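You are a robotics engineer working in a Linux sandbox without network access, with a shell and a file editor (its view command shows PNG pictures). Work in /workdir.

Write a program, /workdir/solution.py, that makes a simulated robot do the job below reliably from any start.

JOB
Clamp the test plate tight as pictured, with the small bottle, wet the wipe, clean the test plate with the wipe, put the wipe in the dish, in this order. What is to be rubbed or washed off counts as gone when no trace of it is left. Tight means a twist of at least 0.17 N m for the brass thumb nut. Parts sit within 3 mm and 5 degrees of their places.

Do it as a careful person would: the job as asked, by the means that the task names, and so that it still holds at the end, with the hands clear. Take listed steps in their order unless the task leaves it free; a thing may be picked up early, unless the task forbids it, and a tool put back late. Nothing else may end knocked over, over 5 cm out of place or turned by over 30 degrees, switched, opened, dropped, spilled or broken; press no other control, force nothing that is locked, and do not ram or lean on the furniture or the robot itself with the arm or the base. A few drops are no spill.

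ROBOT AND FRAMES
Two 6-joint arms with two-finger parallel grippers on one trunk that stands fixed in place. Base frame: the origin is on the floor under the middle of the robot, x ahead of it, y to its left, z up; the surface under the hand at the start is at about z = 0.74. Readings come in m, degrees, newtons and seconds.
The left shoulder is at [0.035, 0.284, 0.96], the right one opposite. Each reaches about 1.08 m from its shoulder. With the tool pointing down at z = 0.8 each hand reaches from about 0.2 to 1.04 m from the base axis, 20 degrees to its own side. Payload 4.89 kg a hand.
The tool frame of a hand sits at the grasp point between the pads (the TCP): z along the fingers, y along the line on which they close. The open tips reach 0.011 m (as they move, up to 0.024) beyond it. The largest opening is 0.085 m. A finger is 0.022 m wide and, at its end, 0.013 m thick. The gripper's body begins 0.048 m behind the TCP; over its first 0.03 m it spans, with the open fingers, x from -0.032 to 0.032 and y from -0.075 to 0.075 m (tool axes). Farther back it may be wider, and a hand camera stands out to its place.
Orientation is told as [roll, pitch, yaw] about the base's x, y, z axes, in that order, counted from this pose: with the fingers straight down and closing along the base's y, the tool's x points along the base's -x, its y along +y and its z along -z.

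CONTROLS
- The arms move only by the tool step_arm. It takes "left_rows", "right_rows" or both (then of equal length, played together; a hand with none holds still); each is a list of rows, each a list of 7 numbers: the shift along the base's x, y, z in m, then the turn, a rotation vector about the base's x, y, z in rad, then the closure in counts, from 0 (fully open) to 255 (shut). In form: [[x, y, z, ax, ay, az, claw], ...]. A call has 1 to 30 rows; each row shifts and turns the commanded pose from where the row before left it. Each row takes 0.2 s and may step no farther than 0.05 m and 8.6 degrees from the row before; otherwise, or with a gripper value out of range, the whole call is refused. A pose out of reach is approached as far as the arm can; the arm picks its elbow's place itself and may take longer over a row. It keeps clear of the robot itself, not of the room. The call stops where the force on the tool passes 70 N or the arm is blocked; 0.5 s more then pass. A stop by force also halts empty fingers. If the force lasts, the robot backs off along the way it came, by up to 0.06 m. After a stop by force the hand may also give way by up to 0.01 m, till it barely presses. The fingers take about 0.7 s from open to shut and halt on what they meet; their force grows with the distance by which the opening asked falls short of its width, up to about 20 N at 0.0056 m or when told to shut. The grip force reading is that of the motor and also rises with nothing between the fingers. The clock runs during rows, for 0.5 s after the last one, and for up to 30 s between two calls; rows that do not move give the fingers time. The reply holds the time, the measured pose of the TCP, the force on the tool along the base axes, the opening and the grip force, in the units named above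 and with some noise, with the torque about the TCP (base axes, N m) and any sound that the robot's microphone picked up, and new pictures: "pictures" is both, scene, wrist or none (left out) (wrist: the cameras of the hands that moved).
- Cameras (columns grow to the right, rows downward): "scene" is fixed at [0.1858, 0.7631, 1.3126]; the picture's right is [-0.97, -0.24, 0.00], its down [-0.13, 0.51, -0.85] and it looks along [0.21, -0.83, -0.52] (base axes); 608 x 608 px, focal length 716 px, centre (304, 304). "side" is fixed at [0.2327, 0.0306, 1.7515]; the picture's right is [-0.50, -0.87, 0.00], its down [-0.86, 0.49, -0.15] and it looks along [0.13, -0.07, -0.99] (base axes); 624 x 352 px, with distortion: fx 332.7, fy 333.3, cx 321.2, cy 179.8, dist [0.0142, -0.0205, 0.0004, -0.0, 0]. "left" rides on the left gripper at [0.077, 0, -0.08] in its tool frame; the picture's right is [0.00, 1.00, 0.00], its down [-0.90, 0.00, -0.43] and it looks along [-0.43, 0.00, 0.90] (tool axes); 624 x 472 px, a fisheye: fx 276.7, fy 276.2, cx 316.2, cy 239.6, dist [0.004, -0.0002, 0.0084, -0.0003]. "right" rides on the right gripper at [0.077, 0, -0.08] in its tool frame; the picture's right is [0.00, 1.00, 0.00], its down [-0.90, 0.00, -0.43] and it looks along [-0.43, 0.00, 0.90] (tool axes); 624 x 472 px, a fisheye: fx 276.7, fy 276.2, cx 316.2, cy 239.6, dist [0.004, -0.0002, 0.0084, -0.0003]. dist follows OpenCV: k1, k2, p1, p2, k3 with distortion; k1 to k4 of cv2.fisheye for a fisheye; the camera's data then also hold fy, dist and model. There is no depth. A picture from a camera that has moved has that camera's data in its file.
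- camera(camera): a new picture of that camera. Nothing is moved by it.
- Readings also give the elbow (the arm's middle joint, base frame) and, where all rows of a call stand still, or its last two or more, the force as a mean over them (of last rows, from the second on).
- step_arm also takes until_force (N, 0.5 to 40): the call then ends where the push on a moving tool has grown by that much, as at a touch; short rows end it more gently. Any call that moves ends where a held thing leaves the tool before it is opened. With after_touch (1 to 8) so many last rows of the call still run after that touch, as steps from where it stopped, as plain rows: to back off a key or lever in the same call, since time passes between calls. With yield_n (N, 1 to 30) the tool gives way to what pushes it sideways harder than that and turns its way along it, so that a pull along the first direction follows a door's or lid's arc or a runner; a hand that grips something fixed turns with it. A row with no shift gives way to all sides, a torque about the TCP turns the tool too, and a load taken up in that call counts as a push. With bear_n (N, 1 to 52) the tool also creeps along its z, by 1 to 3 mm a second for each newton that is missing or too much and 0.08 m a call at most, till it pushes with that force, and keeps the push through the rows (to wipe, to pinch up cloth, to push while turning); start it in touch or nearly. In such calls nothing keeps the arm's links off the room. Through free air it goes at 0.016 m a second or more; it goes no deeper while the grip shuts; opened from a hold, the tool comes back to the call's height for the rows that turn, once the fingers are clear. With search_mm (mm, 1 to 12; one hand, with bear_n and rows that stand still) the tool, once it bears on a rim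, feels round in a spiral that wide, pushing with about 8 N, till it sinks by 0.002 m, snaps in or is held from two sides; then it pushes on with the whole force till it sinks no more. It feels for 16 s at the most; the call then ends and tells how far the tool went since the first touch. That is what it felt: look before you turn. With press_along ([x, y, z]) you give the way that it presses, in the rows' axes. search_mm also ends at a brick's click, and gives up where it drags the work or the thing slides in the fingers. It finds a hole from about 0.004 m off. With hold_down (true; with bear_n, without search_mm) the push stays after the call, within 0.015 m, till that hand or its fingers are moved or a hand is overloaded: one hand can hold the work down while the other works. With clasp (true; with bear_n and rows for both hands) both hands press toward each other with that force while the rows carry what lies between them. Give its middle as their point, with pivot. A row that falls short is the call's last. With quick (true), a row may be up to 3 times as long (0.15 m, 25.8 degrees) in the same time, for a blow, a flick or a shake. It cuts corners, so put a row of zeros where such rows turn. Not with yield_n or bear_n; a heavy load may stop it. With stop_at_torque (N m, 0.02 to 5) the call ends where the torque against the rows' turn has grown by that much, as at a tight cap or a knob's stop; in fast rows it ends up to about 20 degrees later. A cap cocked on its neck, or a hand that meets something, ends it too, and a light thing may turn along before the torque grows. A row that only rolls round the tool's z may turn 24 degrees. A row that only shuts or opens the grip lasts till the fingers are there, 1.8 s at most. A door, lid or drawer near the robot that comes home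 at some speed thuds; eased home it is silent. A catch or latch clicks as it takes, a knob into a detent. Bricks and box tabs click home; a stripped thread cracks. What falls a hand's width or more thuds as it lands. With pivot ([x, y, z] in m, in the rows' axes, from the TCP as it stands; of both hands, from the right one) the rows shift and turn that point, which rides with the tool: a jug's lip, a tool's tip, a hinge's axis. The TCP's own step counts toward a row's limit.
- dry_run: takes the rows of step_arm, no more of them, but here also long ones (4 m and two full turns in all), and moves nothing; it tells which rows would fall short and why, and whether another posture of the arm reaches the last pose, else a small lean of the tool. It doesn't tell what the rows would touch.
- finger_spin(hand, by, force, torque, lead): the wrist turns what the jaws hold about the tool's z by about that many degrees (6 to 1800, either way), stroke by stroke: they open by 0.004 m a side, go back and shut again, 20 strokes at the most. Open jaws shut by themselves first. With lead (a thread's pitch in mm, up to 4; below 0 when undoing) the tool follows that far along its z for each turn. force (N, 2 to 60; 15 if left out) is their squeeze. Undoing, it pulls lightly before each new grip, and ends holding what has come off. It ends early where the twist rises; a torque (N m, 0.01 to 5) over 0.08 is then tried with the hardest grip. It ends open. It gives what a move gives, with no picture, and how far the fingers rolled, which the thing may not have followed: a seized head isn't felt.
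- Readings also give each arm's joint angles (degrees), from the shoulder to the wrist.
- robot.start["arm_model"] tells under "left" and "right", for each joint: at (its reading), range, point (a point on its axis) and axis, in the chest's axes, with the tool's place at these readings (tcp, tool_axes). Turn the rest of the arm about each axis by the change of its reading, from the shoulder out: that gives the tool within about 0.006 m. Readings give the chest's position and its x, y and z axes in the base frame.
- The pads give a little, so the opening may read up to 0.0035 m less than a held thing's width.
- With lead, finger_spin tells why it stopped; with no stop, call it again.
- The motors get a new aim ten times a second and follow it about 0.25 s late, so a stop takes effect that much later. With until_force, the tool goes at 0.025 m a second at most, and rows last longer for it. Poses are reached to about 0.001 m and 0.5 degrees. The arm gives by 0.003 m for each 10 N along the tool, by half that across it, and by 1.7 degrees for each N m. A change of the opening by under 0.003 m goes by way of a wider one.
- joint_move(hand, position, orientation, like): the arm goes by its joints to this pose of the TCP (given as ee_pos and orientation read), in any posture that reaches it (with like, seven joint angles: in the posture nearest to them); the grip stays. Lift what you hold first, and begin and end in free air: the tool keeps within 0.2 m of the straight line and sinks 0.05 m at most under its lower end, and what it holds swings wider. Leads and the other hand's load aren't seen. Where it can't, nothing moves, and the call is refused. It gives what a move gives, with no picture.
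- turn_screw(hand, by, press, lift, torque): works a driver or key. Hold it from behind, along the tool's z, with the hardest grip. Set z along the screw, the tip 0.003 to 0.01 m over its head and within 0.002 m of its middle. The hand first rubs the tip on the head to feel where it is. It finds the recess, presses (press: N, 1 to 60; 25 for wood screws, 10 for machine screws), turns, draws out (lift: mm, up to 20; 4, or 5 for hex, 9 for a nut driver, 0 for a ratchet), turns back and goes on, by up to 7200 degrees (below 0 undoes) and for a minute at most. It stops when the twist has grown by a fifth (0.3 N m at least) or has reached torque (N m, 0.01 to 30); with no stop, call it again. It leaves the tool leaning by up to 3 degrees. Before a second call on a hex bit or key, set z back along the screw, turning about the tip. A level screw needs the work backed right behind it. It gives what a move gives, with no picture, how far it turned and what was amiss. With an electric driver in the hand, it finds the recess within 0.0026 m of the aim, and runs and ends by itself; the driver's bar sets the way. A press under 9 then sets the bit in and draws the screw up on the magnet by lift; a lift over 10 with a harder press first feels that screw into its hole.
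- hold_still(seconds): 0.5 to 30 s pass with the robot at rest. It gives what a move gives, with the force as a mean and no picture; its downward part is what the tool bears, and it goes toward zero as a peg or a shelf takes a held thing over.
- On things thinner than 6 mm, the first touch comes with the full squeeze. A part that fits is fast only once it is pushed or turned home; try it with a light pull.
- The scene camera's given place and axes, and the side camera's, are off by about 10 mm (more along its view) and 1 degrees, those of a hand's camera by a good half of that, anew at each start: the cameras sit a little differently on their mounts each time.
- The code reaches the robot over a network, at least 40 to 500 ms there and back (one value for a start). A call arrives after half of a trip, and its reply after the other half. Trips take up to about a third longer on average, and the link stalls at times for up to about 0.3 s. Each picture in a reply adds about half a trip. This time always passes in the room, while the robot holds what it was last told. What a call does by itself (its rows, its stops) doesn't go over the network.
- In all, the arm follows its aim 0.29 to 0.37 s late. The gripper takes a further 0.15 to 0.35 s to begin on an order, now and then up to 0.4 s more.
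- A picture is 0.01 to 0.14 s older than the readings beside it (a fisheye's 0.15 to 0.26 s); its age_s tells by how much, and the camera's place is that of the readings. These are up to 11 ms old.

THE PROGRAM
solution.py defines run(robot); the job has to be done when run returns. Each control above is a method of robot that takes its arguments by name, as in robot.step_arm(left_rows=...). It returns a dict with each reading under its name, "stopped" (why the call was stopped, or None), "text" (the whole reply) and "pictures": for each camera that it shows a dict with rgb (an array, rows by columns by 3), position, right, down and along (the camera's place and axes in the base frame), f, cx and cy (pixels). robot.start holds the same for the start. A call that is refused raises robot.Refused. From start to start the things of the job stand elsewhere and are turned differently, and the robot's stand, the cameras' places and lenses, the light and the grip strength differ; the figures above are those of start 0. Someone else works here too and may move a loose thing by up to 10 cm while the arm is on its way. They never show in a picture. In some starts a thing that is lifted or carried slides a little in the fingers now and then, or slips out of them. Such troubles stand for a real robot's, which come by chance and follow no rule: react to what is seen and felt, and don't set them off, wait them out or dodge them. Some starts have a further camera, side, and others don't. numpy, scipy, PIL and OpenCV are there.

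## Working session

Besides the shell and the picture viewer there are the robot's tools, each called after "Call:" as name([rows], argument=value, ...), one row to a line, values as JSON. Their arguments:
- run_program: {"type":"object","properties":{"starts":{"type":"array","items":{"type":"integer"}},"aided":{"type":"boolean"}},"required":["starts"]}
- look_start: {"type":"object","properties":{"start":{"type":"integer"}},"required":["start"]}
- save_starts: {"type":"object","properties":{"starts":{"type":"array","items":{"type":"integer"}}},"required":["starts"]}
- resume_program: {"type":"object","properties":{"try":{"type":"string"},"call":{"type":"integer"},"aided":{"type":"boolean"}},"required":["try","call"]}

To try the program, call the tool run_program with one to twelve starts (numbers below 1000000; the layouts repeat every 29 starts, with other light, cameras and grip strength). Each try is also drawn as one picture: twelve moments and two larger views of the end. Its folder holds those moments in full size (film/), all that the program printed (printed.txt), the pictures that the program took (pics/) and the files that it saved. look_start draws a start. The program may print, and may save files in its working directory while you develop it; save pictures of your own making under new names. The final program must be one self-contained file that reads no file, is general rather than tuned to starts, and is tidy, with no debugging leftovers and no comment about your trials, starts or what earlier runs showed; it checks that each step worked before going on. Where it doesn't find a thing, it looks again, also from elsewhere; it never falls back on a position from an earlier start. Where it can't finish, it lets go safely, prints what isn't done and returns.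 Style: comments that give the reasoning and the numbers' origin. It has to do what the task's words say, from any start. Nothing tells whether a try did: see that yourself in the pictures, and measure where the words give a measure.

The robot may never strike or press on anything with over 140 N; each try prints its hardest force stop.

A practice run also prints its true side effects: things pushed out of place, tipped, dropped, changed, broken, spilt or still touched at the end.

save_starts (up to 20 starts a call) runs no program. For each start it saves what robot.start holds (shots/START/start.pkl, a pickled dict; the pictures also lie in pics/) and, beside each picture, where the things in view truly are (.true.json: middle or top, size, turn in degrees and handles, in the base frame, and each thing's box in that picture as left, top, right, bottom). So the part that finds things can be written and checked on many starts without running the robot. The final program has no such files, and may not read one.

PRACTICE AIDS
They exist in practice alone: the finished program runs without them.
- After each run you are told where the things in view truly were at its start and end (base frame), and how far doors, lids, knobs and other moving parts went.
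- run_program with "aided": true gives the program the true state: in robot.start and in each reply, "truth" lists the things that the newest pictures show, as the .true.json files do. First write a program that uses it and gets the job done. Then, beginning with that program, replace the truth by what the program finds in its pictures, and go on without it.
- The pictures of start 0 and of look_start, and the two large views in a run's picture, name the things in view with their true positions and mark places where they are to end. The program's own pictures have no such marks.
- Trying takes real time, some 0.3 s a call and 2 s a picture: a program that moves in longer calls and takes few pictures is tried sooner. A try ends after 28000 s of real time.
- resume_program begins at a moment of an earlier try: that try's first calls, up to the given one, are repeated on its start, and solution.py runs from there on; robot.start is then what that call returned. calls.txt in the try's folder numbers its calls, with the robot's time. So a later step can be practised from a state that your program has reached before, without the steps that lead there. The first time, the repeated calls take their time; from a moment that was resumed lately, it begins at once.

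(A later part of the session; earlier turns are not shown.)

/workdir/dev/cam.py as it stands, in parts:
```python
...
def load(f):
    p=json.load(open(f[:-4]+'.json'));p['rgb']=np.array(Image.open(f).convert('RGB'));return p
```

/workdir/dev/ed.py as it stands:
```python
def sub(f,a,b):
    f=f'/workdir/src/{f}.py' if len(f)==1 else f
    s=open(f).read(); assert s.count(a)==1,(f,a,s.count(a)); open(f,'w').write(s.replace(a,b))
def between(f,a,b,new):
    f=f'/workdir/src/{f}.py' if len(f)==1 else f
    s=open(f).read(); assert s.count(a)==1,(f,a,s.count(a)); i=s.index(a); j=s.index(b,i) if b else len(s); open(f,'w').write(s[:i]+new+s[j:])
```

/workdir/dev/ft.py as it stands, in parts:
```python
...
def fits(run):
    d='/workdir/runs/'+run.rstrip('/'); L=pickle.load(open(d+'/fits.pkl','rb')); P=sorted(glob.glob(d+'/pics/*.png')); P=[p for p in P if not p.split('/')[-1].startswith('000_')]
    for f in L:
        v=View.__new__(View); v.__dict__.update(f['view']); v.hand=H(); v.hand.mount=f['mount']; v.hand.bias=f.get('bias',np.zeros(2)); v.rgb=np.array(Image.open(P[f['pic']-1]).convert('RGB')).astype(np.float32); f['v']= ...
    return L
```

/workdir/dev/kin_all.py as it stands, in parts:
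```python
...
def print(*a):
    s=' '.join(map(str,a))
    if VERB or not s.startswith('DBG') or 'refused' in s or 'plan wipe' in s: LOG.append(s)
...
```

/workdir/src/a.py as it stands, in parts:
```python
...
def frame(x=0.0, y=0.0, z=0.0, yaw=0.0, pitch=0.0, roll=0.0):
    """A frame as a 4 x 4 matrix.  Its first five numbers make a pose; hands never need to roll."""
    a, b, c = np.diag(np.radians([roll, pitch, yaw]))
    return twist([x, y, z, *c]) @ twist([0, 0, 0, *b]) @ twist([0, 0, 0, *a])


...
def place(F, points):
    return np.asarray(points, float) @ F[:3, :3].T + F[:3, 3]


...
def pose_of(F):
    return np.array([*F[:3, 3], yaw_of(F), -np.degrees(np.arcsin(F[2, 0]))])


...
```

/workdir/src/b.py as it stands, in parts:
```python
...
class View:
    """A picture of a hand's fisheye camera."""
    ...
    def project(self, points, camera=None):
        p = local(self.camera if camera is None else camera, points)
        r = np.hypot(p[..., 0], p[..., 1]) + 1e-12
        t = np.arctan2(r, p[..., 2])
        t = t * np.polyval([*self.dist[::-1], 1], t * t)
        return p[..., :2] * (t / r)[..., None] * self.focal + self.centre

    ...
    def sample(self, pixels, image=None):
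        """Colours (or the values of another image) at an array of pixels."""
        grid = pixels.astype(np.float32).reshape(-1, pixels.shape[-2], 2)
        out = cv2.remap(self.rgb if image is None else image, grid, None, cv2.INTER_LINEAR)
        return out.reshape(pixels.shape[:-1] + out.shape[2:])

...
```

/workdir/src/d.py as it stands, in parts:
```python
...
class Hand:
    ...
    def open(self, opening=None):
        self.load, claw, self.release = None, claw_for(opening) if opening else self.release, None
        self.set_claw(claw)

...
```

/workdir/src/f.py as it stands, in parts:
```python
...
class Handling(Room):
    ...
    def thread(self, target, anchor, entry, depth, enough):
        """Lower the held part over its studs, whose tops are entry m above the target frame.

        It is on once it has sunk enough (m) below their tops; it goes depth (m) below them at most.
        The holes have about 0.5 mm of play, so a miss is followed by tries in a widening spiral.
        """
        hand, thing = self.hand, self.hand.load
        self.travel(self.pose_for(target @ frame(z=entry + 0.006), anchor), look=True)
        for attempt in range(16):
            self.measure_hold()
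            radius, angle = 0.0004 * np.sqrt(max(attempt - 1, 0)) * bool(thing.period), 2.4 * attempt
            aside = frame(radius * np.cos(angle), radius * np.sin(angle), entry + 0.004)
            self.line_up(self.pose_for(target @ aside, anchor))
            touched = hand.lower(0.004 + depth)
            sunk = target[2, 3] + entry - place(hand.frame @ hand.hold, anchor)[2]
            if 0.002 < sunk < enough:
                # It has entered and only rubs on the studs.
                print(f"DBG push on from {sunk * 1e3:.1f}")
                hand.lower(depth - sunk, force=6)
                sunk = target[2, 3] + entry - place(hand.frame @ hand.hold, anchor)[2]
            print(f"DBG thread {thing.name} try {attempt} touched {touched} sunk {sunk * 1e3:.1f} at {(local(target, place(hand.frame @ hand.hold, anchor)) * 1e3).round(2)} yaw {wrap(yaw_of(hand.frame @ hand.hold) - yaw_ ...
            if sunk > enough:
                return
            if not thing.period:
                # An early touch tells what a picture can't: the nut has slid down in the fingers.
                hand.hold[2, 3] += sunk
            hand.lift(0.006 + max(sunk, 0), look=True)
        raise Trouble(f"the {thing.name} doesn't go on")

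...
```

```bash
cd /workdir; sed -n '/plan red bar/,/plan bottle/p' runs/057_start64/dbg.txt | grep -v "line up" | cut -c1-170 | head -60; echo; sed -n '14,48p' runs/057_start83/dbg.txt | cut -c1-170
```

```text
[129 p42 581s] DBG plan red bar left pick [ 0.612  0.2    0.768 88.412 -0.   ] put [ 0.389 -0.07   0.785 89.921 -0.   ] open 0.030
[130 p43 587s] DBG check red bar q=0.95 moved [-0.8  0.4  0. ] -0.10
[131 p44 588s] DBG check red bar q=0.95 moved [-0.   0.2  0. ] 0.02
[136 p45 596s] DBG hold red bar q=0.91 reach 0.003 [ 20.7   0.3 -27.8] [-0.09  0.44] roll -0.02 op 0.0181 f 28.0
[137 p46 600s] DBG hold red bar q=0.91 reach 0.003 [ 20.7   0.2 -27. ] [-0.13  0.16] roll -0.02 op 0.0181 f 28.4
[143 p46 607s] DBG thread red bar try 0 touched True sunk -0.4 at [-0.19 -0.27 11.26] yaw -0.05 F [-0.2, 0.2, -0.7]
[144 p47 608s] DBG hold red bar q=0.91 reach 0.003 [ 20.6   0.3 -27.6] [-0.12  0.26] roll -0.02 op 0.0181 f 28.2
[148 p47 614s] DBG thread red bar try 1 touched True sunk -0.7 at [-0.94  0.34 11.62] yaw -0.14 F [0.1, 0.2, 0.3]
[149 p48 615s] DBG hold red bar q=0.91 reach 0.003 [ 20.5   0.4 -27.1] [-0.17  0.23] roll -0.02 op 0.0181 f 28.1
[154 p48 622s] DBG thread red bar try 2 touched True sunk -0.7 at [ 0.11 -0.29 11.64] yaw -0.09 F [-0.6, -0.2, -0.3]
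[155 p49 623s] DBG hold red bar q=0.91 reach 0.003 [ 20.7   0.3 -27.4] [-0.16  0.24] roll -0.02 op 0.0181 f 28.4
[162 p49 632s] DBG thread red bar try 3 touched True sunk 0.3 at [ 0.27  1.06 10.64] yaw -0.08 F [0.4, -0.4, -1.7]
[163 p50 633s] DBG hold red bar q=0.91 reach 0.003 [ 20.8   0.3 -27. ] [-0.09  0.2 ] roll -0.02 op 0.0181 f 27.1
[172 p50 644s] DBG thread red bar try 4 touched True sunk -0.7 at [-0.57 -0.44 11.63] yaw -0.12 F [-0.2, -0.1, 0.1]
[173 p51 645s] DBG hold red bar q=0.91 reach 0.003 [ 20.7   0.5 -27.3] [-0.11  0.31] roll -0.02 op 0.0181 f 28.5
[176 p51 649s] DBG thread red bar try 5 touched True sunk -0.4 at [ 0.44 -0.13 11.32] yaw -0.03 F [-0.8, -0.4, 0.5]
[177 p52 650s] DBG hold red bar q=0.91 reach 0.003 [ 21.    0.1 -27.4] [-0.16  0.32] roll -0.02 op 0.0181 f 27.5
[185 p52 660s] DBG thread red bar try 6 touched True sunk -0.4 at [-0.27  1.19 11.29] yaw 0.12 F [-0.5, 0.6, -0.4]
[186 p53 661s] DBG hold red bar q=0.91 reach 0.003 [ 20.8   0.8 -27.3] [-0.14  0.23] roll -0.03 op 0.0181 f 27.6
[188 p53 664s] DBG thread red bar try 7 touched True sunk -0.8 at [-0.34 -0.18 11.68] yaw -0.06 F [-0.7, -0.3, -0.6]
[189 p54 666s] DBG hold red bar q=0.91 reach 0.003 [ 20.8   0.3 -27.3] [-0.19  0.3 ] roll -0.02 op 0.0181 f 27.5
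[194 p54 672s] DBG thread red bar try 8 touched True sunk -0.1 at [ 0.81  0.03 10.96] yaw -0.01 F [0.1, 0.0, -0.4]
[195 p55 674s] DBG hold red bar q=0.91 reach 0.003 [ 21.    0.3 -27. ] [-0.14  0.17] roll -0.02 op 0.0181 f 27.5
[197 p55 676s] DBG thread red bar try 9 touched True sunk -0.7 at [-0.58  0.14 11.59] yaw -0.06 F [0.0, 0.8, -0.3]
[198 p56 678s] DBG hold red bar q=0.91 reach 0.003 [ 20.7   0.4 -27.3] [-0.1  0.3] roll -0.03 op 0.0181 f 28.0
[205 p56 686s] DBG thread red bar try 10 touched True sunk -0.5 at [ 0.52 -0.63 11.43] yaw -0.12 F [0.2, 0.3, -1.2]
[206 p57 687s] DBG hold red bar q=0.91 reach 0.003 [ 20.9   0.5 -27.5] [-0.15  0.29] roll -0.03 op 0.0181 f 27.6
[209 p57 691s] DBG thread red bar try 11 touched True sunk -0.3 at [-0.28  1.   11.16] yaw 0.13 F [-0.9, 0.1, 0.5]
[210 p58 693s] DBG hold red bar q=0.91 reach 0.003 [ 20.8   0.7 -26.9] [-0.11  0.27] roll -0.03 op 0.0181 f 28.5
[214 p58 698s] DBG thread red bar try 12 touched True sunk -2.0 at [-1.05 -0.4  12.89] yaw 0.07 F [-0.4, 0.5, -0.9]
[215 p59 699s] DBG hold red bar q=0.91 reach 0.003 [ 20.6   0.4 -27.2] [-0.17  0.23] roll -0.03 op 0.0181 f 28.0
[217 p59 702s] DBG thread red bar try 13 touched True sunk -0.6 at [ 0.69 -0.72 11.51] yaw -0.19 F [-0.9, -1.8, 1.7]
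[218 p60 703s] DBG hold red bar q=0.91 reach 0.003 [ 20.7   0.1 -27.5] [-0.09  0.26] roll -0.02 op 0.0181 f 27.5
[221 p60 707s] DBG thread red bar try 14 touched True sunk -1.3 at [-1.24  0.17 12.22] yaw 0.19 F [0.3, 1.0, -0.2]
[222 p61 708s] DBG hold red bar q=0.91 reach 0.003 [ 20.7   0.2 -27. ] [-0.1   0.25] roll -0.02 op 0.0181 f 28.3
[228 p61 716s] DBG thread red bar try 15 touched True sunk -1.0 at [-0.69 -0.99 11.87] yaw -0.02 F [-1.1, -0.1, -0.1]
[229 p62 717s] Trouble: the red bar doesn't go on
[236 p63 730s] DBG find red bar merit 0.75 [ 0.6135  0.2181  0.74   88.1949 -0.    ]
[237 p63 730s] DBG plan red bar left pick [  0.614   0.238   0.768 -91.805  -0.   ] put [  0.389  -0.03    0.785 -90.079  -0.   ] open 0.030
[238 p64 739s] DBG check red bar q=0.95 moved [0.2 0.1 0. ] -0.00
[239 p65 741s] DBG check red bar q=0.95 moved [0.2 0.2 0. ] -0.04
[244 p66 749s] DBG hold red bar q=0.91 reach 0.003 [ 20.3  -0.2 -28.1] [179.85  -0.31] roll 0.20 op 0.0181 f 27.6
[245 p67 752s] DBG hold red bar q=0.91 reach 0.003 [ 20.6   0.  -27.2] [179.93  -0.19] roll 0.20 op 0.0181 f 27.9
[248 p67 758s] DBG heard snap
[248 p67 758s] DBG thread red bar try 0 touched True sunk 9.5 at [-0.42 -0.04  1.41] yaw 0.11 F [0.1, -0.3, -2.9]
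[255 p67 772s] DBG press height 0.1 F [-0.9, 0.0, 0.6]
[259 p68 778s] DBG check red bar q=0.95 moved [ 0.  -0.1  0. ] 0.02
[261 p69 781s] DBG check wipe q=0.97 moved [0.2 0.5 0. ] -0.07
[261 p69 781s] DBG shades from above left [1.36 1.38 1.42 1.48 1.51]
[263 p70 784s] DBG check bottle q=0.80 moved [-0.2  0.6  0. ] 0.00
[265 p71 787s] DBG check wipe q=0.97 moved [-0.2  0.3  0. ] -0.06
[267 p71 807s] DBG plan bottle right [  0.593  -0.319   0.868 145.921 -60.   ] [  0.389  -0.213   0.9   -75.    -60.   ] [  0.535  -0.28    0.828 145.921 -60.   ]

[32 p16 62s] DBG wedge 0.0000
[36 p16 96s] DBG refused right [([0.28, 0.34, 0.89, 94.53, -25.0], False), ([0.48, 0.05, 0.79, -90.07, -25.0], True)]
[39 p16 96s] DBG refused right [([0.28, 0.34, 0.89, 94.53, -35.0], False), ([0.48, 0.05, 0.79, -90.07, -35.0], True)]
[42 p16 96s] DBG refused right [([0.28, 0.34, 0.89, 94.53, -15.0], False), ([0.48, 0.05, 0.79, -90.07, -15.0], True)]
[43 p16 96s] DBG plan plate left pick [  0.283   0.336   0.769  94.526 -35.   ] put [  0.477   0.049   0.785 -90.066 -35.   ] open 0.013
[44 p17 102s] DBG check plate q=0.99 moved [-0.1  0.1  0. ] -0.00
[45 p18 103s] DBG check plate q=0.99 moved [-0.   0.1  0. ] 0.09
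[50 p19 112s] DBG hold plate q=0.98 reach 0.003 [-18.  -74.3 -24.3] [-0.13 35.  ] roll 0.11 op 0.0008 f 31.9
[52 p20 120s] DBG hold plate q=0.98 reach 0.003 [-17.4 -74.6 -24.4] [-0.04 35.05] roll -0.01 op 0.0008 f 31.7
[53 p20 121s] DBG line up [0.9 0.2] 0.43
[54 p20 122s] DBG line up [ 0.4 -0.8] 0.19
[55 p20 124s] DBG line up [ 0.5 -0.3] 0.09
[56 p20 125s] DBG line up [-0.1 -0.2] 0.20
[57 p20 126s] DBG line up [-0.2 -0.3] 0.17
[58 p20 127s] DBG line up [-0.1 -0.3] 0.23
[59 p20 128s] DBG line up [-0.5  0.1] 0.17
[60 p20 129s] DBG line up [-0.4  0.1] -0.03
[61 p20 135s] DBG thread plate try 0 touched True sunk 21.5 at [-0.36 53.52 -0.46] yaw 0.03 F [0.5, -0.5, 0.8]
[66 p21 144s] DBG check plate q=0.96 moved [-0.1 -0.7  0. ] -0.13
[67 p21 144s] DBG plan silver bar left pick [ 0.48   0.327  0.77  86.726 -0.   ] put [  0.456   0.064   0.786 -90.066  -0.   ] open 0.034
[68 p22 151s] DBG check silver bar q=0.98 moved [ 0.3 -0.6  0. ] -0.06
[69 p23 153s] DBG check silver bar q=0.00 moved [0. 0. 0.] 0.00
[69 p23 153s] DBG find silver bar merit 0.59 [ 0.4063  0.363   0.74   65.8953 -0.    ]
[69 p23 153s] Trouble: the silver bar is not where it was
[71 p23 159s] DBG plan silver bar left pick [ 0.4    0.349  0.77  65.895 -0.   ] put [  0.456   0.064   0.786 -90.066  -0.   ] open 0.034
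[72 p24 162s] DBG check silver bar q=0.98 moved [-1.3  5.4  0. ] -2.59
[73 p25 164s] DBG check silver bar q=0.98 moved [0.4 0.1 0. ] -0.09
[78 p26 172s] DBG stopped stopped in row 5 (left hand): the held thing left the tool; the commanded pose is now the measured one
[78 p26 172s] Trouble: stopped in row 5 (left hand): the held thing left the tool; the commanded pose is now the measured one
[83 p27 180s] DBG find silver bar merit 0.87 [ 0.4042  0.3615  0.74   65.2549 -0.    ]
[84 p27 180s] DBG plan silver bar left pick [   0.41     0.375    0.77  -114.745   -0.   ] put [  0.456   0.064   0.786 -90.066  -0.   ] open 0.034
[85 p28 189s] DBG check silver bar q=0.98 moved [-0.3  0.3  0. ] 0.02
[86 p29 190s] DBG check silver bar q=0.91 moved [ 0.5 -0.2  0. ] -0.09
[91 p30 198s] DBG hold silver bar q=0.81 reach 0.003 [ 15.2   0.1 -31.1] [179.84   0.46] roll 0.04 op 0.0221 f 40.1
[92 p31 202s] DBG hold silver bar q=0.81 reach 0.003 [ 15.4  -0.4 -30.8] [179.82   0.45] roll 0.04 op 0.0221 f 39.4
```

```bash
cd /workdir; sed -n '14,34p' runs/057_start66/dbg.txt | cut -c1-170; for d in runs/057_*; do echo "$d: tries $(grep -o 'thread [a-z ]* try [0-9]*' $d/dbg.txt | awk '{n=$2; c[n]++} END {for (k in c) printf "%s=%d ", k, c[k]}') lineups $(grep -c 'line up' $d/dbg.txt) smear $(grep smear $d/dbg.txt | sed 's/.*\[.* \([0-9.]*\) *\] .*/\1/' | tr '\n' ' ') shades $(grep shades $d/dbg.txt | sed 's/.*\[//' | awk '{print $2}' | tr '\n' ' ') pinch $(grep pinch $d/dbg.txt | sed 's/.*pinch//' | tr '\n' ';') $(grep cpu $d/dbg.txt | sed 's/.*DBG//')"; done; grep -h "thread nut" runs/057_*/dbg.txt | sed 's/.*try/try/' | cut -c1-62
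```

```text
[36 p18 70s] DBG wedge 0.0000
[37 p18 70s] DBG plan plate left pick [  0.437   0.119   0.768 -93.243  -0.   ] put [  0.477  -0.15    0.784 -90.038  -0.   ] open 0.013
[38 p19 105s] DBG check plate q=0.98 moved [-0.4 -0.1  0. ] 0.03
[39 p20 107s] DBG check plate q=0.98 moved [0.2 0.3 0. ] 0.02
[44 p21 115s] DBG hold plate q=0.97 reach 0.003 [ -0.8 -74.4 -28. ] [-0.12 -0.04] roll -0.05 op 0.0008 f 25.1
[45 p22 117s] DBG stopped stopped in row 8 (left hand): the held thing left the tool; the commanded pose is now the measured one
[45 p22 117s] Trouble: stopped in row 8 (left hand): the held thing left the tool; the commanded pose is now the measured one
[50 p23 125s] DBG find plate merit 0.64 [  0.3761   0.111    0.74   -94.1054  -0.    ]
[50 p23 125s] DBG wedge 0.0000
[51 p23 125s] DBG plan plate left pick [  0.451   0.106   0.768 -94.105  -0.   ] put [  0.477  -0.15    0.784 -90.038  -0.   ] open 0.013
[52 p24 134s] DBG check plate q=0.98 moved [-0.3 -0.1  0. ] 0.06
[53 p25 135s] DBG check plate q=0.97 moved [-0.1  0.3  0. ] 0.02
[58 p26 144s] DBG hold plate q=0.97 reach 0.003 [ -1.  -74.3 -27.5] [-0.11  0.09] roll 0.13 op 0.001 f 25.5
[59 p27 147s] DBG hold plate q=0.94 reach 0.003 [ -1.2 -74.6 -27.5] [-0.16  0.21] roll 0.11 op 0.001 f 24.7
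[60 p27 148s] DBG line up [-2.1 -0.9] -0.02
[61 p27 149s] DBG line up [ 0.8 -0.1] 0.18
[62 p27 150s] DBG line up [0.6 0.9] 0.08
[63 p27 152s] DBG line up [-0.2 -0.3] -0.22
[64 p27 153s] DBG line up [-0.1 -0.3] -0.02
[65 p27 159s] DBG thread plate try 0 touched True sunk 21.2 at [ 0.35 54.37 -0.17] yaw -0.02 F [-0.6, -0.6, -0.1]
[70 p28 168s] DBG check plate q=0.94 moved [0.4 0.4 0. ] 0.03
runs/057_start59: tries nut=2 red=1 plate=2 silver=1  lineups 25 smear 0.019 0.027  shades 1.3 1.01  pinch  0.0213 4.3; 0.02 4.4;  cpu 80
runs/057_start64: tries nut=2 red=17 plate=1 silver=1  lineups 78 smear 0.038 0.036  shades 1.38 0.96  pinch  0.0217 3.5; 0.0188 5.2;  cpu 83
runs/057_start66: tries nut=2 red=1 plate=1 silver=4  lineups 40 smear  0.035  shades 1.34 0.92  pinch  0.0065 6.2; 0.0081 6.0;  cpu 85
runs/057_start68: tries nut=2 red=1 plate=1 silver=1  lineups 13 smear 0.038 0.034  shades 1.29 1.13  pinch  0.0223 3.2; 0.02 3.4;  cpu 83
runs/057_start75: tries nut=2 red=1 plate=1 silver=1  lineups 11 smear 0.037 0.038  shades 1.26 1.03  pinch  0.0056 10.0; 0.0071 3.0;  cpu 84
runs/057_start76: tries nut=2 red=1 plate=2 silver=1  lineups 13 smear 0.033 0.032  shades 1.3 0.84  pinch  0.0214 4.2; 0.0207 4.6;  cpu 73
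runs/057_start77: tries nut=2 red=2 plate=1 silver=3  lineups 23 smear 0.033 0.029  shades 1.21 0.95  pinch  0.0194 5.5; 0.0205 4.4;  cpu 76
runs/057_start78: tries nut=2 red=1 plate=1 silver=1  lineups 15 smear 0.038 0.037  shades 1.31 0.87  pinch  0.022 4.1; 0.02 3.2;  cpu 75
runs/057_start81: tries nut=2 red=1 plate=1 silver=1  lineups 15 smear 0.034 0.034  shades 1.44 1.05  pinch  0.0211 3.7; 0.0205 3.1;  cpu 74
runs/057_start83: tries nut=2 red=1 plate=1 silver=1  lineups 14 smear 0.059   shades 1.41 0.94  pinch  0.0212 4.2; 0.0184 6.9;  cpu 88
runs/057_start85: tries nut=2 red=2 plate=1 silver=1  lineups 21 smear 0.028 0.031  shades 1.37 1.11  pinch  0.0202 3.3; 0.0203 3.4;  cpu 80
runs/057_start86: tries nut=2 red=1 plate=1 silver=1  lineups 14 smear 0.027 0.034  shades 1.17 0.8  pinch  0.0215 4.1; 0.0207 4.9;  cpu 83
try 0 touched True sunk 0.6 at [-0.37  0.1   6.8 ] yaw 0.10 F 
try 0 touched True sunk -0.0 at [-0.57 -0.31  7.4 ] yaw 0.30 F
try 0 touched True sunk 1.0 at [-0.25 -0.44  6.4 ] yaw 0.38 F 
try 0 touched True sunk 0.8 at [-0.05 -0.26  6.6 ] yaw 0.08 F 
try 0 touched True sunk 1.1 at [-0.34 -0.65  6.3 ] yaw -0.06 F
try 0 touched True sunk 1.0 at [-0.24 -0.28  6.4 ] yaw 0.14 F 
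try 0 touched True sunk 1.1 at [-0.26 -0.3   6.3 ] yaw 0.16 F 
try 0 touched True sunk 1.0 at [-0.29 -0.41  6.4 ] yaw -0.04 F
try 0 touched True sunk 0.6 at [0.29 0.47 6.8 ] yaw -0.24 F [0
try 0 touched True sunk 0.9 at [-0.59 -0.02  6.5 ] yaw 0.16 F 
try 0 touched True sunk 1.1 at [ 0.05 -0.42  6.3 ] yaw 0.19 F 
try 0 touched True sunk 1.0 at [ 0.2  -0.66  6.4 ] yaw 0.09 F 
try 0 touched True sunk -0.0 at [-0.15  0.09  7.4 ] yaw 0.25 F
try 0 touched True sunk 1.1 at [-0.5  -0.09  6.3 ] yaw -0.15 F
try 0 touched True sunk 1.0 at [ 0.19 -0.2   6.4 ] yaw 0.24 F 
try 0 touched True sunk 1.1 at [-0.19  0.24  6.3 ] yaw 0.14 F 
try 0 touched True sunk 1.2 at [ 0.11 -0.43  6.2 ] yaw -0.06 F
try 0 touched True sunk 0.8 at [ 0.2  -0.71  6.6 ] yaw 0.04 F 
try 0 touched True sunk 1.0 at [-0.37  0.04  6.4 ] yaw 0.07 F 
try 0 touched True sunk 1.2 at [-0.03 -0.31  6.2 ] yaw -0.23 F
try 0 touched True sunk 1.1 at [-0.36 -0.3   6.3 ] yaw -0.02 F
try 0 touched True sunk 1.1 at [-0.14  0.05  6.3 ] yaw -0.22 F
try 0 touched True sunk 1.0 at [-0.02 -0.14  6.4 ] yaw 0.01 F 
try 0 touched True sunk 0.7 at [-0.12  0.22  6.7 ] yaw 0.11 F 
```

```bash
cd /workdir; cat dev/pp.py; ls runs/057_start64/pics | head -5; python3 - <<'E'
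import pickle,numpy as np
exec(open('/workdir/src/a.py').read())
np.set_printoptions(suppress=True,linewidth=200)
for f in pickle.load(open('/workdir/runs/057_start64/fits.pkl','rb')):
    if 43<=f['pic']<=68: print(f['by'],f['call'],f['pic'],pose_of(f['view']['hand_frame']).round(4),pose_of(f['out'][0]).round(4),[(t.get('centre'),t.get('yaw')) for t in f['truth'] if 'tail' in t['name']])
E
grep calibrate runs/057_start64/dbg.txt
```

```text
import glob,sys
from PIL import Image
import numpy as np
# pp.py run n n n ... : montage of the program's pictures by their number
P=[p for p in sorted(glob.glob(f'/workdir/runs/{sys.argv[1]}/pics/*.png')) if '/000_' not in p]
I=[np.array(Image.open(P[int(i)-1]).convert('RGB')) for i in sys.argv[2:]]
n=2 if len(I) in (2,4) else min(3,len(I))
while len(I)%n: I.append(0*I[0])
Image.fromarray(np.vstack([np.hstack(I[i:i+n]) for i in range(0,len(I),n)])).save('/workdir/pics/m.png')
000_left.json
000_left.png
000_right.json
000_right.png
000_scene.json
<genexpr> 130 43 [ 0.6096  0.199   0.8867 88.3    -0.    ] [ 0.6121  0.219   0.74   88.3087 -0.    ] [([0.612, 0.219, 0.747], -92.0)]
<genexpr> 131 44 [ 0.6127  0.1993  0.8002 88.3    -0.    ] [ 0.6119  0.219   0.74   88.3306 -0.    ] [([0.612, 0.219, 0.747], -92.0)]
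measure_hold 136 45 [ 0.6103  0.1988  0.7969 88.3    -0.    ] [ 0.6107  0.2195  0.7691 88.2121  0.4438] [([0.611, 0.219, 0.777], -92.0)]
measure_hold 137 46 [ 0.3887 -0.073   0.8024 89.9    -0.6   ] [ 0.3885 -0.052   0.7756 89.772  -0.4441] [([0.389, -0.052, 0.782], -90.0)]
measure_hold 144 47 [ 0.3893 -0.0709  0.8009 89.9993 -0.2   ] [ 0.3891 -0.0502  0.7734 89.8823  0.0594] [([0.389, -0.05, 0.78], -90.0)]
measure_hold 149 48 [ 0.3889 -0.0715  0.8014 89.901  -0.3   ] [ 0.3884 -0.0509  0.7744 89.734  -0.0646] [([0.389, -0.051, 0.781], -90.0)]
measure_hold 155 49 [ 0.3896 -0.0703  0.8014 90.1    -0.2   ] [ 0.3892 -0.0496  0.774  89.9408  0.0395] [([0.39, -0.05, 0.781], -90.0)]
measure_hold 163 50 [ 0.3874 -0.0692  0.8011 89.9002 -0.1   ] [ 0.3871 -0.0484  0.7741 89.8056  0.1014] [([0.388, -0.049, 0.781], -90.0)]
measure_hold 173 51 [ 0.3906 -0.0714  0.8013 89.9995 -0.3   ] [ 0.3902 -0.0506  0.7741 89.8921  0.0091] [([0.391, -0.051, 0.781], -90.0)]
measure_hold 177 52 [ 0.3901 -0.0698  0.8015 90.1005 -0.3   ] [ 0.3899 -0.0486  0.7742 89.9434  0.0248] [([0.39, -0.049, 0.781], -90.0)]
measure_hold 186 53 [ 0.3873 -0.0708  0.8012 90.2005 -0.3   ] [ 0.3864 -0.0499  0.7741 90.0622 -0.0681] [([0.387, -0.05, 0.781], -90.0)]
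measure_hold 189 54 [ 0.3911 -0.0714  0.8015 90.1003 -0.2   ] [ 0.3907 -0.0505  0.7742 89.9134  0.0978] [([0.391, -0.051, 0.781], -90.0)]
measure_hold 195 55 [ 0.3892 -0.0699  0.8003 90.1002 -0.1   ] [ 0.3888 -0.0489  0.7733 89.9626  0.0656] [([0.389, -0.049, 0.78], -90.0)]
measure_hold 198 56 [ 0.3892 -0.0713  0.8009 90.     -0.1   ] [ 0.3888 -0.0505  0.7736 89.9029  0.2022] [([0.389, -0.051, 0.781], -90.0)]
measure_hold 206 57 [ 0.3903 -0.0692  0.8014 89.9    -0.1   ] [ 0.3899 -0.0483  0.774  89.7492  0.1851] [([0.39, -0.049, 0.781], -90.0)]
measure_hold 210 58 [ 0.3877 -0.071   0.8012 90.1997 -0.2   ] [ 0.387  -0.0501  0.7744 90.0906  0.0695] [([0.388, -0.05, 0.781], -90.0)]
measure_hold 215 59 [ 0.3902 -0.0718  0.8027 90.2009 -0.5   ] [ 0.3897 -0.0509  0.7757 90.0325 -0.2738] [([0.39, -0.051, 0.782], -90.0)]
measure_hold 218 60 [ 0.3905 -0.0676  0.8011 90.0017 -0.5   ] [ 0.3903 -0.0467  0.7738 89.9096 -0.2356] [([0.391, -0.047, 0.781], -90.0)]
measure_hold 222 61 [ 0.3877 -0.0729  0.802  90.1005 -0.3   ] [ 0.3874 -0.052   0.7751 89.9977 -0.0521] [([0.388, -0.052, 0.782], -90.0)]
<genexpr> 236 63 [ 0.6269  0.2459  0.9994 59.8    -0.3   ] [ 0.6135  0.2181  0.74   88.1949 -0.    ] [([0.613, 0.218, 0.747], -92.0)]
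<genexpr> 236 63 [ 0.6269  0.2459  0.9994 59.8    -0.3   ] [ 0.6142  0.2401  0.74   88.1912 -0.    ] [([0.613, 0.218, 0.747], -92.0)]
<genexpr> 236 63 [ 0.6269  0.2459  0.9994 59.8    -0.3   ] [ 0.6129  0.1981  0.74   88.2005 -0.    ] [([0.613, 0.218, 0.747], -92.0)]
<genexpr> 238 64 [  0.6137   0.2398   0.8879 -91.6     -0.    ] [ 0.6134  0.2183  0.74   88.1923 -0.    ] [([0.613, 0.218, 0.747], -92.0)]
<genexpr> 239 65 [  0.6146   0.2412   0.803  -91.5997  -0.1   ] [ 0.6132  0.2185  0.74   88.156  -0.    ] [([0.613, 0.218, 0.747], -92.0)]
measure_hold 244 66 [  0.6135   0.2383   0.7965 -91.5997  -0.1   ] [ 0.6128  0.2179  0.7685 88.2486 -0.2091] [([0.613, 0.218, 0.776], -92.0)]
measure_hold 245 67 [  0.3895  -0.0296   0.8001 -89.9997  -0.2   ] [ 0.3896 -0.0503  0.773  89.9291  0.013 ] [([0.39, -0.05, 0.779], -90.0)]
<genexpr> 259 68 [  0.3888  -0.0809   0.8867 -89.9     -0.    ] [ 0.3891 -0.0499  0.7566 89.9442 -0.    ] [([0.389, -0.05, 0.764], -90.0)]
[13 p7 25s] DBG calibrate right q=1.00 base [ 0.4521 -0.0501  0.74    0.1606 -0.    ] bias [ 0.59 -0.73]
[19 p10 38s] DBG calibrate right q=1.00 base [ 0.4521 -0.05    0.74    0.0927 -0.    ] bias [ 0.67 -0.83]
[30 p15 58s] DBG calibrate left q=0.99 base [ 0.4521 -0.05    0.74   -0.0831 -0.    ] bias [ 0.47 -1.25]
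[36 p18 70s] DBG calibrate left q=0.99 base [ 0.452  -0.05    0.74   -0.0788 -0.    ] bias [ 0.46 -1.22]
```

```bash
cd /workdir; python3 - <<'E'
exec(open('/workdir/dev/ed.py').read())
sub('f','radius, angle = 0.0004 * np.sqrt(max(attempt - 1, 0)) * bool(thing.period), 2.4 * attempt','radius, angle = 0.00025 * np.sqrt(attempt) * bool(thing.period), 2.4 * attempt')
E
grep -h "smear" runs/057_start{66,83}/dbg.txt; ls runs/057_start66/pics | tail -8; cat runs/057_start66/pics/$(ls runs/057_start66/pics | grep json | tail -1) | head -c 700
cat > dev/t30.py <<'E'
import sys,glob,json,pickle,re
from PIL import Image
exec(''.join(open(f'/workdir/src/{f}.py').read() for f in 'abc'))
class H: pass
out=[]
for d in sorted(glob.glob(f'/workdir/runs/{sys.argv[1]}_*')):
    log=open(d+'/dbg.txt').read(); m=re.findall(r'p(\d+) \d+s\] DBG smear',log)
    if not m: continue
    P=[p for p in sorted(glob.glob(d+'/pics/*.png')) if '/000_' not in p]; p=P[int(m[-1])-1]
    side='left' if 'left' in p else 'right'; j=json.load(open(p[:-4]+'.json')); j['rgb']=np.array(Image.open(p).convert('RGB'))
    h=H(); f=[f for f in pickle.load(open(d+'/fits.pkl','rb')) if f['side']==side][-1]; h.mount,h.bias=f['mount'],f['bias']
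    b=[float(x) for x in re.findall(r'calibrate '+side+r' q=\S+ base \[([^\]]*)\]',log)[-1].split()]
    v=View(j,h,None,.085); u,w=np.mgrid[-.075:.1:.0004,-.05:.05:.0004]
    rgb=v.sample(v.project(place(frame(*b[:4])@frame(0,0,.0166,-90),np.stack([u,w,0*u],-1))))
    im=np.clip((rgb-np.percentile(rgb,20,axis=(0,1)))/(np.percentile(rgb,99,axis=(0,1))-np.percentile(rgb,20,axis=(0,1))+1)*255,0,255)
    bl=cv2.GaussianBlur(rgb[...,2],(0,0),1.5); bl=np.clip(128+600*np.log(bl/np.median(bl)),0,255)
    t=np.ascontiguousarray(np.vstack([rgb.transpose(1,0,2),np.dstack([bl.T]*3)]).astype(np.uint8)); cv2.putText(t,d[-3:],(3,20),0,.7,(255,0,0),2); out.append(t)
while len(out)%4: out.append(0*out[0])
Image.fromarray(np.vstack([np.hstack(out[i:i+4]) for i in range(0,len(out),4)])).save('/workdir/pics/m.png')
E
python3 dev/t30.py 057
```

```text
[269 p69 882s] DBG smear [0.    0.025 0.04 ] 1.0
[280 p71 916s] DBG smear [-0.003  0.023  0.035] 1.0
[264 p68 878s] DBG smear [0.003 0.038 0.059] 1.0
[275 p70 916s] DBG smear [0.006 0.042 0.06 ] 1.0
324_left.json
324_left.png
343_left.json
343_left.png
351_left.json
351_left.png
352_left.json
352_left.png
{"position": [0.4032, -0.2127, 1.1486], "right": [-0.0052, 1.0, 0.0023], "down": [0.902, 0.0037, 0.4318], "along": [0.4318, 0.0043, -0.902], "f": 276.7, "cx": 316.2, "cy": 239.6, "fy": 276.2, "dist": [0.004, -0.0002, 0.0084, -0.0003], "model": "fisheye", "age_s": 0.236}
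```

View /workdir/pics/m.png

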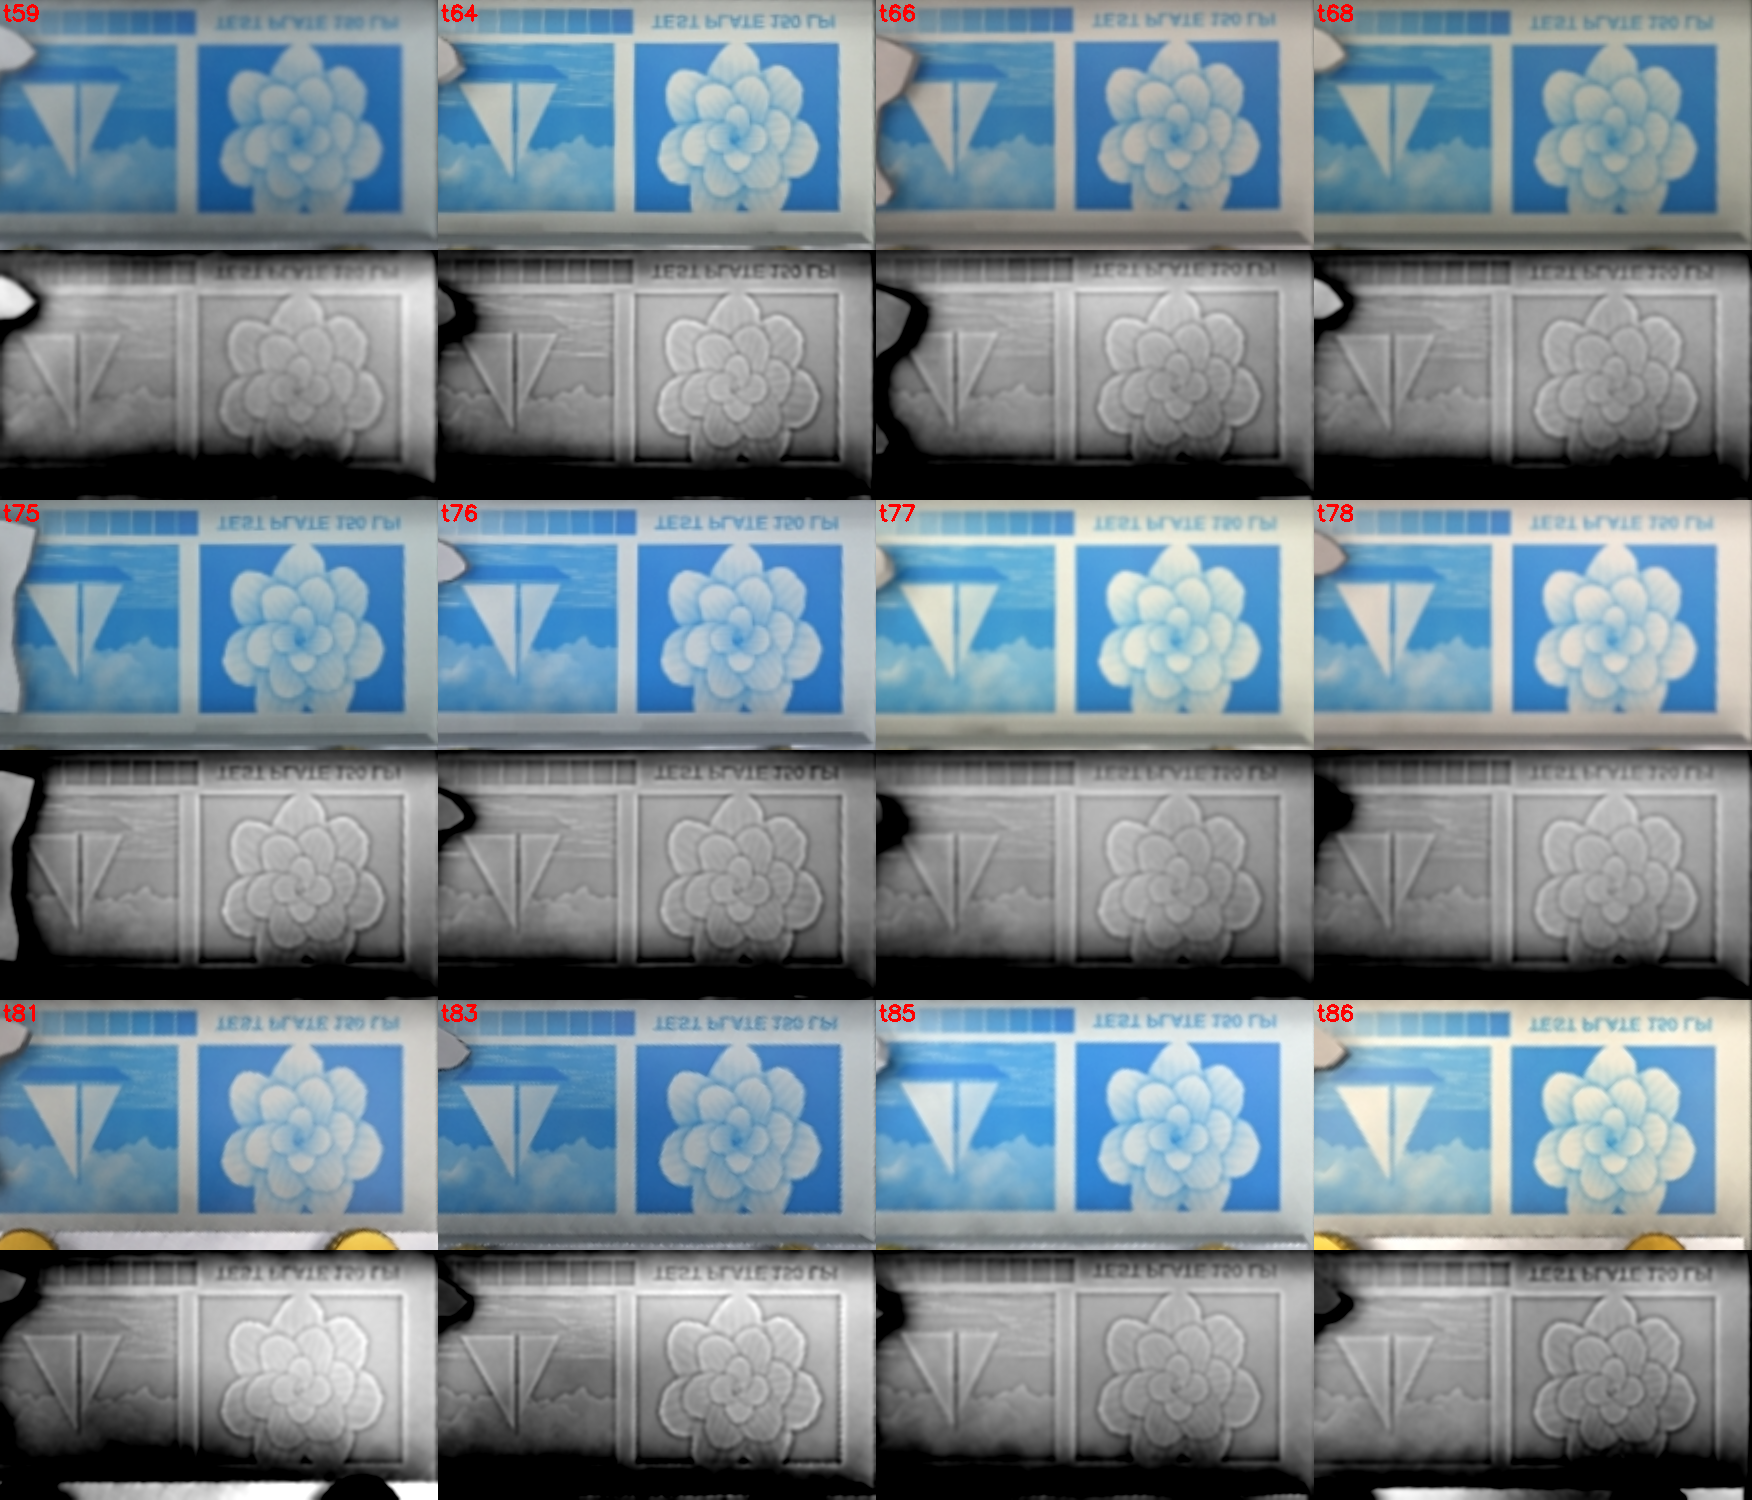

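```bash
cd /workdir; cat dev/x_drop.py; grep -l "left the tool" runs/*/printed.txt runs/*/dbg.txt 2>/dev/null | tr '\n' ' '; echo; grep -h -B2 "DBG stopped.*left the tool" runs/0[3-5]*/dbg.txt | cut -c1-150 | grep -v "^--" | tail -50
```

```text
def run(robot):
    job = Job(robot)
    job.get_acquainted()
    job.strength = 19.7 if abs(yaw_of(job.base.frame)) > 20 else 26
    if not job.persist(job.wet_wipe, 2): return job.recover()
    def drop(goal, wide):
        hand = job.hand
        job.travel(np.r_[goal[:3, 3] + [0, 0, 0.055], hand.pose[3:]], pace=0.02, look=True); t('over')
        hand.lower(0.04, force=2); hand.lift(0.0015, look=True); t('down')
        job.wipe.frame = goal
        hand.load = None
        hand.set_claw(claw_for(wide), look=True); t('open')
        hand.lift(0.02, pace=0.012, look=True); t('up2')
        hand.lift(0.02, pace=0.012, look=True); t('up4')
        hand.release = None
    def t(s):
        for x in SPY.truth:
            if x['name'] == 'wipe': print(s, (local(job.hand.frame, x['centre'])[:2] * 1e3).round(), x['centre'][2], x['top_z'], 'tips', round(job.hand.frame[2, 3] - tip_depth(job.hand.opening), 4))
    B = job.on_base(0, 0.03, PLATE_TOP)
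    for k, wide in enumerate((0.045, 0.045, 0.056, 0.056, 0.056, 0.056)):
        goal = (job.dish.frame, B)[k % 2]
        def step():
            job.see_wipe()
            job.take_wipe(goal); print('held', job.hand.opening, job.hand.grip); drop(goal, wide)
        job.persist(step, 2)
    job.see_wipe()
START = 16
runs/005_start3/printed.txt runs/018_start3/printed.txt runs/025_start0/printed.txt runs/025_start11/printed.txt runs/033_start14/printed.txt runs/033_start3/printed.txt runs/040_start3/printed.txt runs/041_start0/printed.txt runs/041_start1/printed.txt runs/041_start13/printed.txt runs/041_start14/printed.txt runs/044_start13/printed.txt runs/045_start13/printed.txt runs/046_start13/printed.txt runs/050_start7/printed.txt runs/057_start66/printed.txt runs/057_start83/printed.txt runs/033_start14/dbg.txt runs/033_start3/dbg.txt runs/040_start3/dbg.txt runs/041_start0/dbg.txt runs/041_start1/dbg.txt runs/041_start13/dbg.txt runs/041_start14/dbg.txt runs/047_start5/dbg.txt runs/050_start7/dbg.txt runs/051_start13/dbg.txt runs/053_start40/dbg.txt runs/053_start53/dbg.txt runs/053_start57/dbg.txt runs/057_start66/dbg.txt runs/057_start77/dbg.txt runs/057_start83/dbg.txt 
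[274 p73 919s] DBG pinch 0.0176 4.5
[275 p73 921s] DBG stopped stopped in row 7 (right hand): the held thing left the tool; the commanded pose is now the measured one
[228 p66 965s] DBG gathered 0.0187 7.5 [-0.8, 0.1, 0.5]
[230 p66 968s] DBG pinch 0.0187 7.0
[231 p66 971s] DBG stopped stopped in row 11 (left hand): the held thing left the tool; the commanded pose is now the measured one
[213 p64 880s] DBG gathered 0.018 5.3 [-0.3, -0.7, 0.6]
[215 p64 884s] DBG pinch 0.018 5.4
[216 p64 889s] DBG stopped stopped in row 19 (left hand): the held thing left the tool; the commanded pose is now the measured one
[229 p67 939s] DBG find dish merit 0.00 None
[229 p67 939s] Trouble: the dish is not where it was
[230 p67 942s] DBG stopped stopped in row 7 (left hand): the held thing left the tool; the commanded pose is now the measured one
[282 p74 1045s] DBG plan wipe left pick [  0.449   0.097   0.774 -70.078  -0.   ] put [  0.449   0.097   0.97  -70.078   0.   ] open 0.071
[284 p74 1058s] DBG tips 16.6
[287 p74 1062s] DBG stopped stopped in row 2 (left hand): the held thing left the tool; the commanded pose is now the measured one
[127 p43 439s] DBG check nut q=0.97 moved [-0.2  0.4  0. ] 0.00
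[132 p44 447s] DBG hold nut q=0.94 reach 0.003 [  0.9  -0.2 -31. ] [90.02 -0.1 ] roll 0.30 op 0.0248 f 25.5
[133 p45 449s] DBG stopped stopped in row 8 (right hand): the held thing left the tool; the commanded pose is now the measured one
[81 p29 220s] DBG gather 0.0852 0.2
[82 p29 223s] DBG gather 0.0762 2.9
[83 p29 226s] DBG stopped stopped in row 3 (left hand): the held thing left the tool; the commanded pose is now the measured one
[101 p35 269s] DBG tips 3.7 5.5
[102 p35 270s] DBG gather 0.0675 0.4
[103 p35 273s] DBG stopped stopped in row 3 (left hand): the held thing left the tool; the commanded pose is now the measured one
[139 p47 361s] DBG tips 4.1 5.8
[140 p47 362s] DBG gather 0.0676 1.0
[141 p47 364s] DBG stopped stopped in row 3 (left hand): the held thing left the tool; the commanded pose is now the measured one
[177 p59 452s] DBG tips 4.0 4.2
[178 p59 454s] DBG gather 0.0674 1.1
[179 p59 456s] DBG stopped stopped in row 3 (left hand): the held thing left the tool; the commanded pose is now the measured one
[179 p59 456s] DBG gather 0.0726 0.2
[180 p59 458s] DBG gather 0.0485 1.4
[181 p59 460s] DBG stopped stopped in row 3 (left hand): the held thing left the tool; the commanded pose is now the measured one
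[379 p74 1711s] DBG tips -0.2 -1.2
[380 p74 1713s] DBG gather 0.0853 0.1
[381 p74 1716s] DBG stopped stopped in row 3 (left hand): the held thing left the tool; the commanded pose is now the measured one
[269 p81 892s] DBG gather 0.0663 2.6
[270 p81 894s] DBG gather 0.0568 1.4
[271 p81 895s] DBG stopped stopped in row 3 (left hand): the held thing left the tool; the commanded pose is now the measured one
[208 p64 799s] DBG tips -0.1 -1.1
[209 p64 801s] DBG gather 0.0851 1.0
[210 p64 804s] DBG stopped stopped in row 3 (right hand): the held thing left the tool; the commanded pose is now the measured one
[39 p20 107s] DBG check plate q=0.98 moved [0.2 0.3 0. ] 0.02
[44 p21 115s] DBG hold plate q=0.97 reach 0.003 [ -0.8 -74.4 -28. ] [-0.12 -0.04] roll -0.05 op 0.0008 f 25.1
[45 p22 117s] DBG stopped stopped in row 8 (left hand): the held thing left the tool; the commanded pose is now the measured one
[203 p61 860s] DBG tips 0.0 -1.0
[204 p61 862s] DBG gather 0.0853 0.9
[205 p61 865s] DBG stopped stopped in row 3 (left hand): the held thing left the tool; the commanded pose is now the measured one
[72 p24 162s] DBG check silver bar q=0.98 moved [-1.3  5.4  0. ] -2.59
[73 p25 164s] DBG check silver bar q=0.98 moved [0.4 0.1 0. ] -0.09
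[78 p26 172s] DBG stopped stopped in row 5 (left hand): the held thing left the tool; the commanded pose is now the measured one
```

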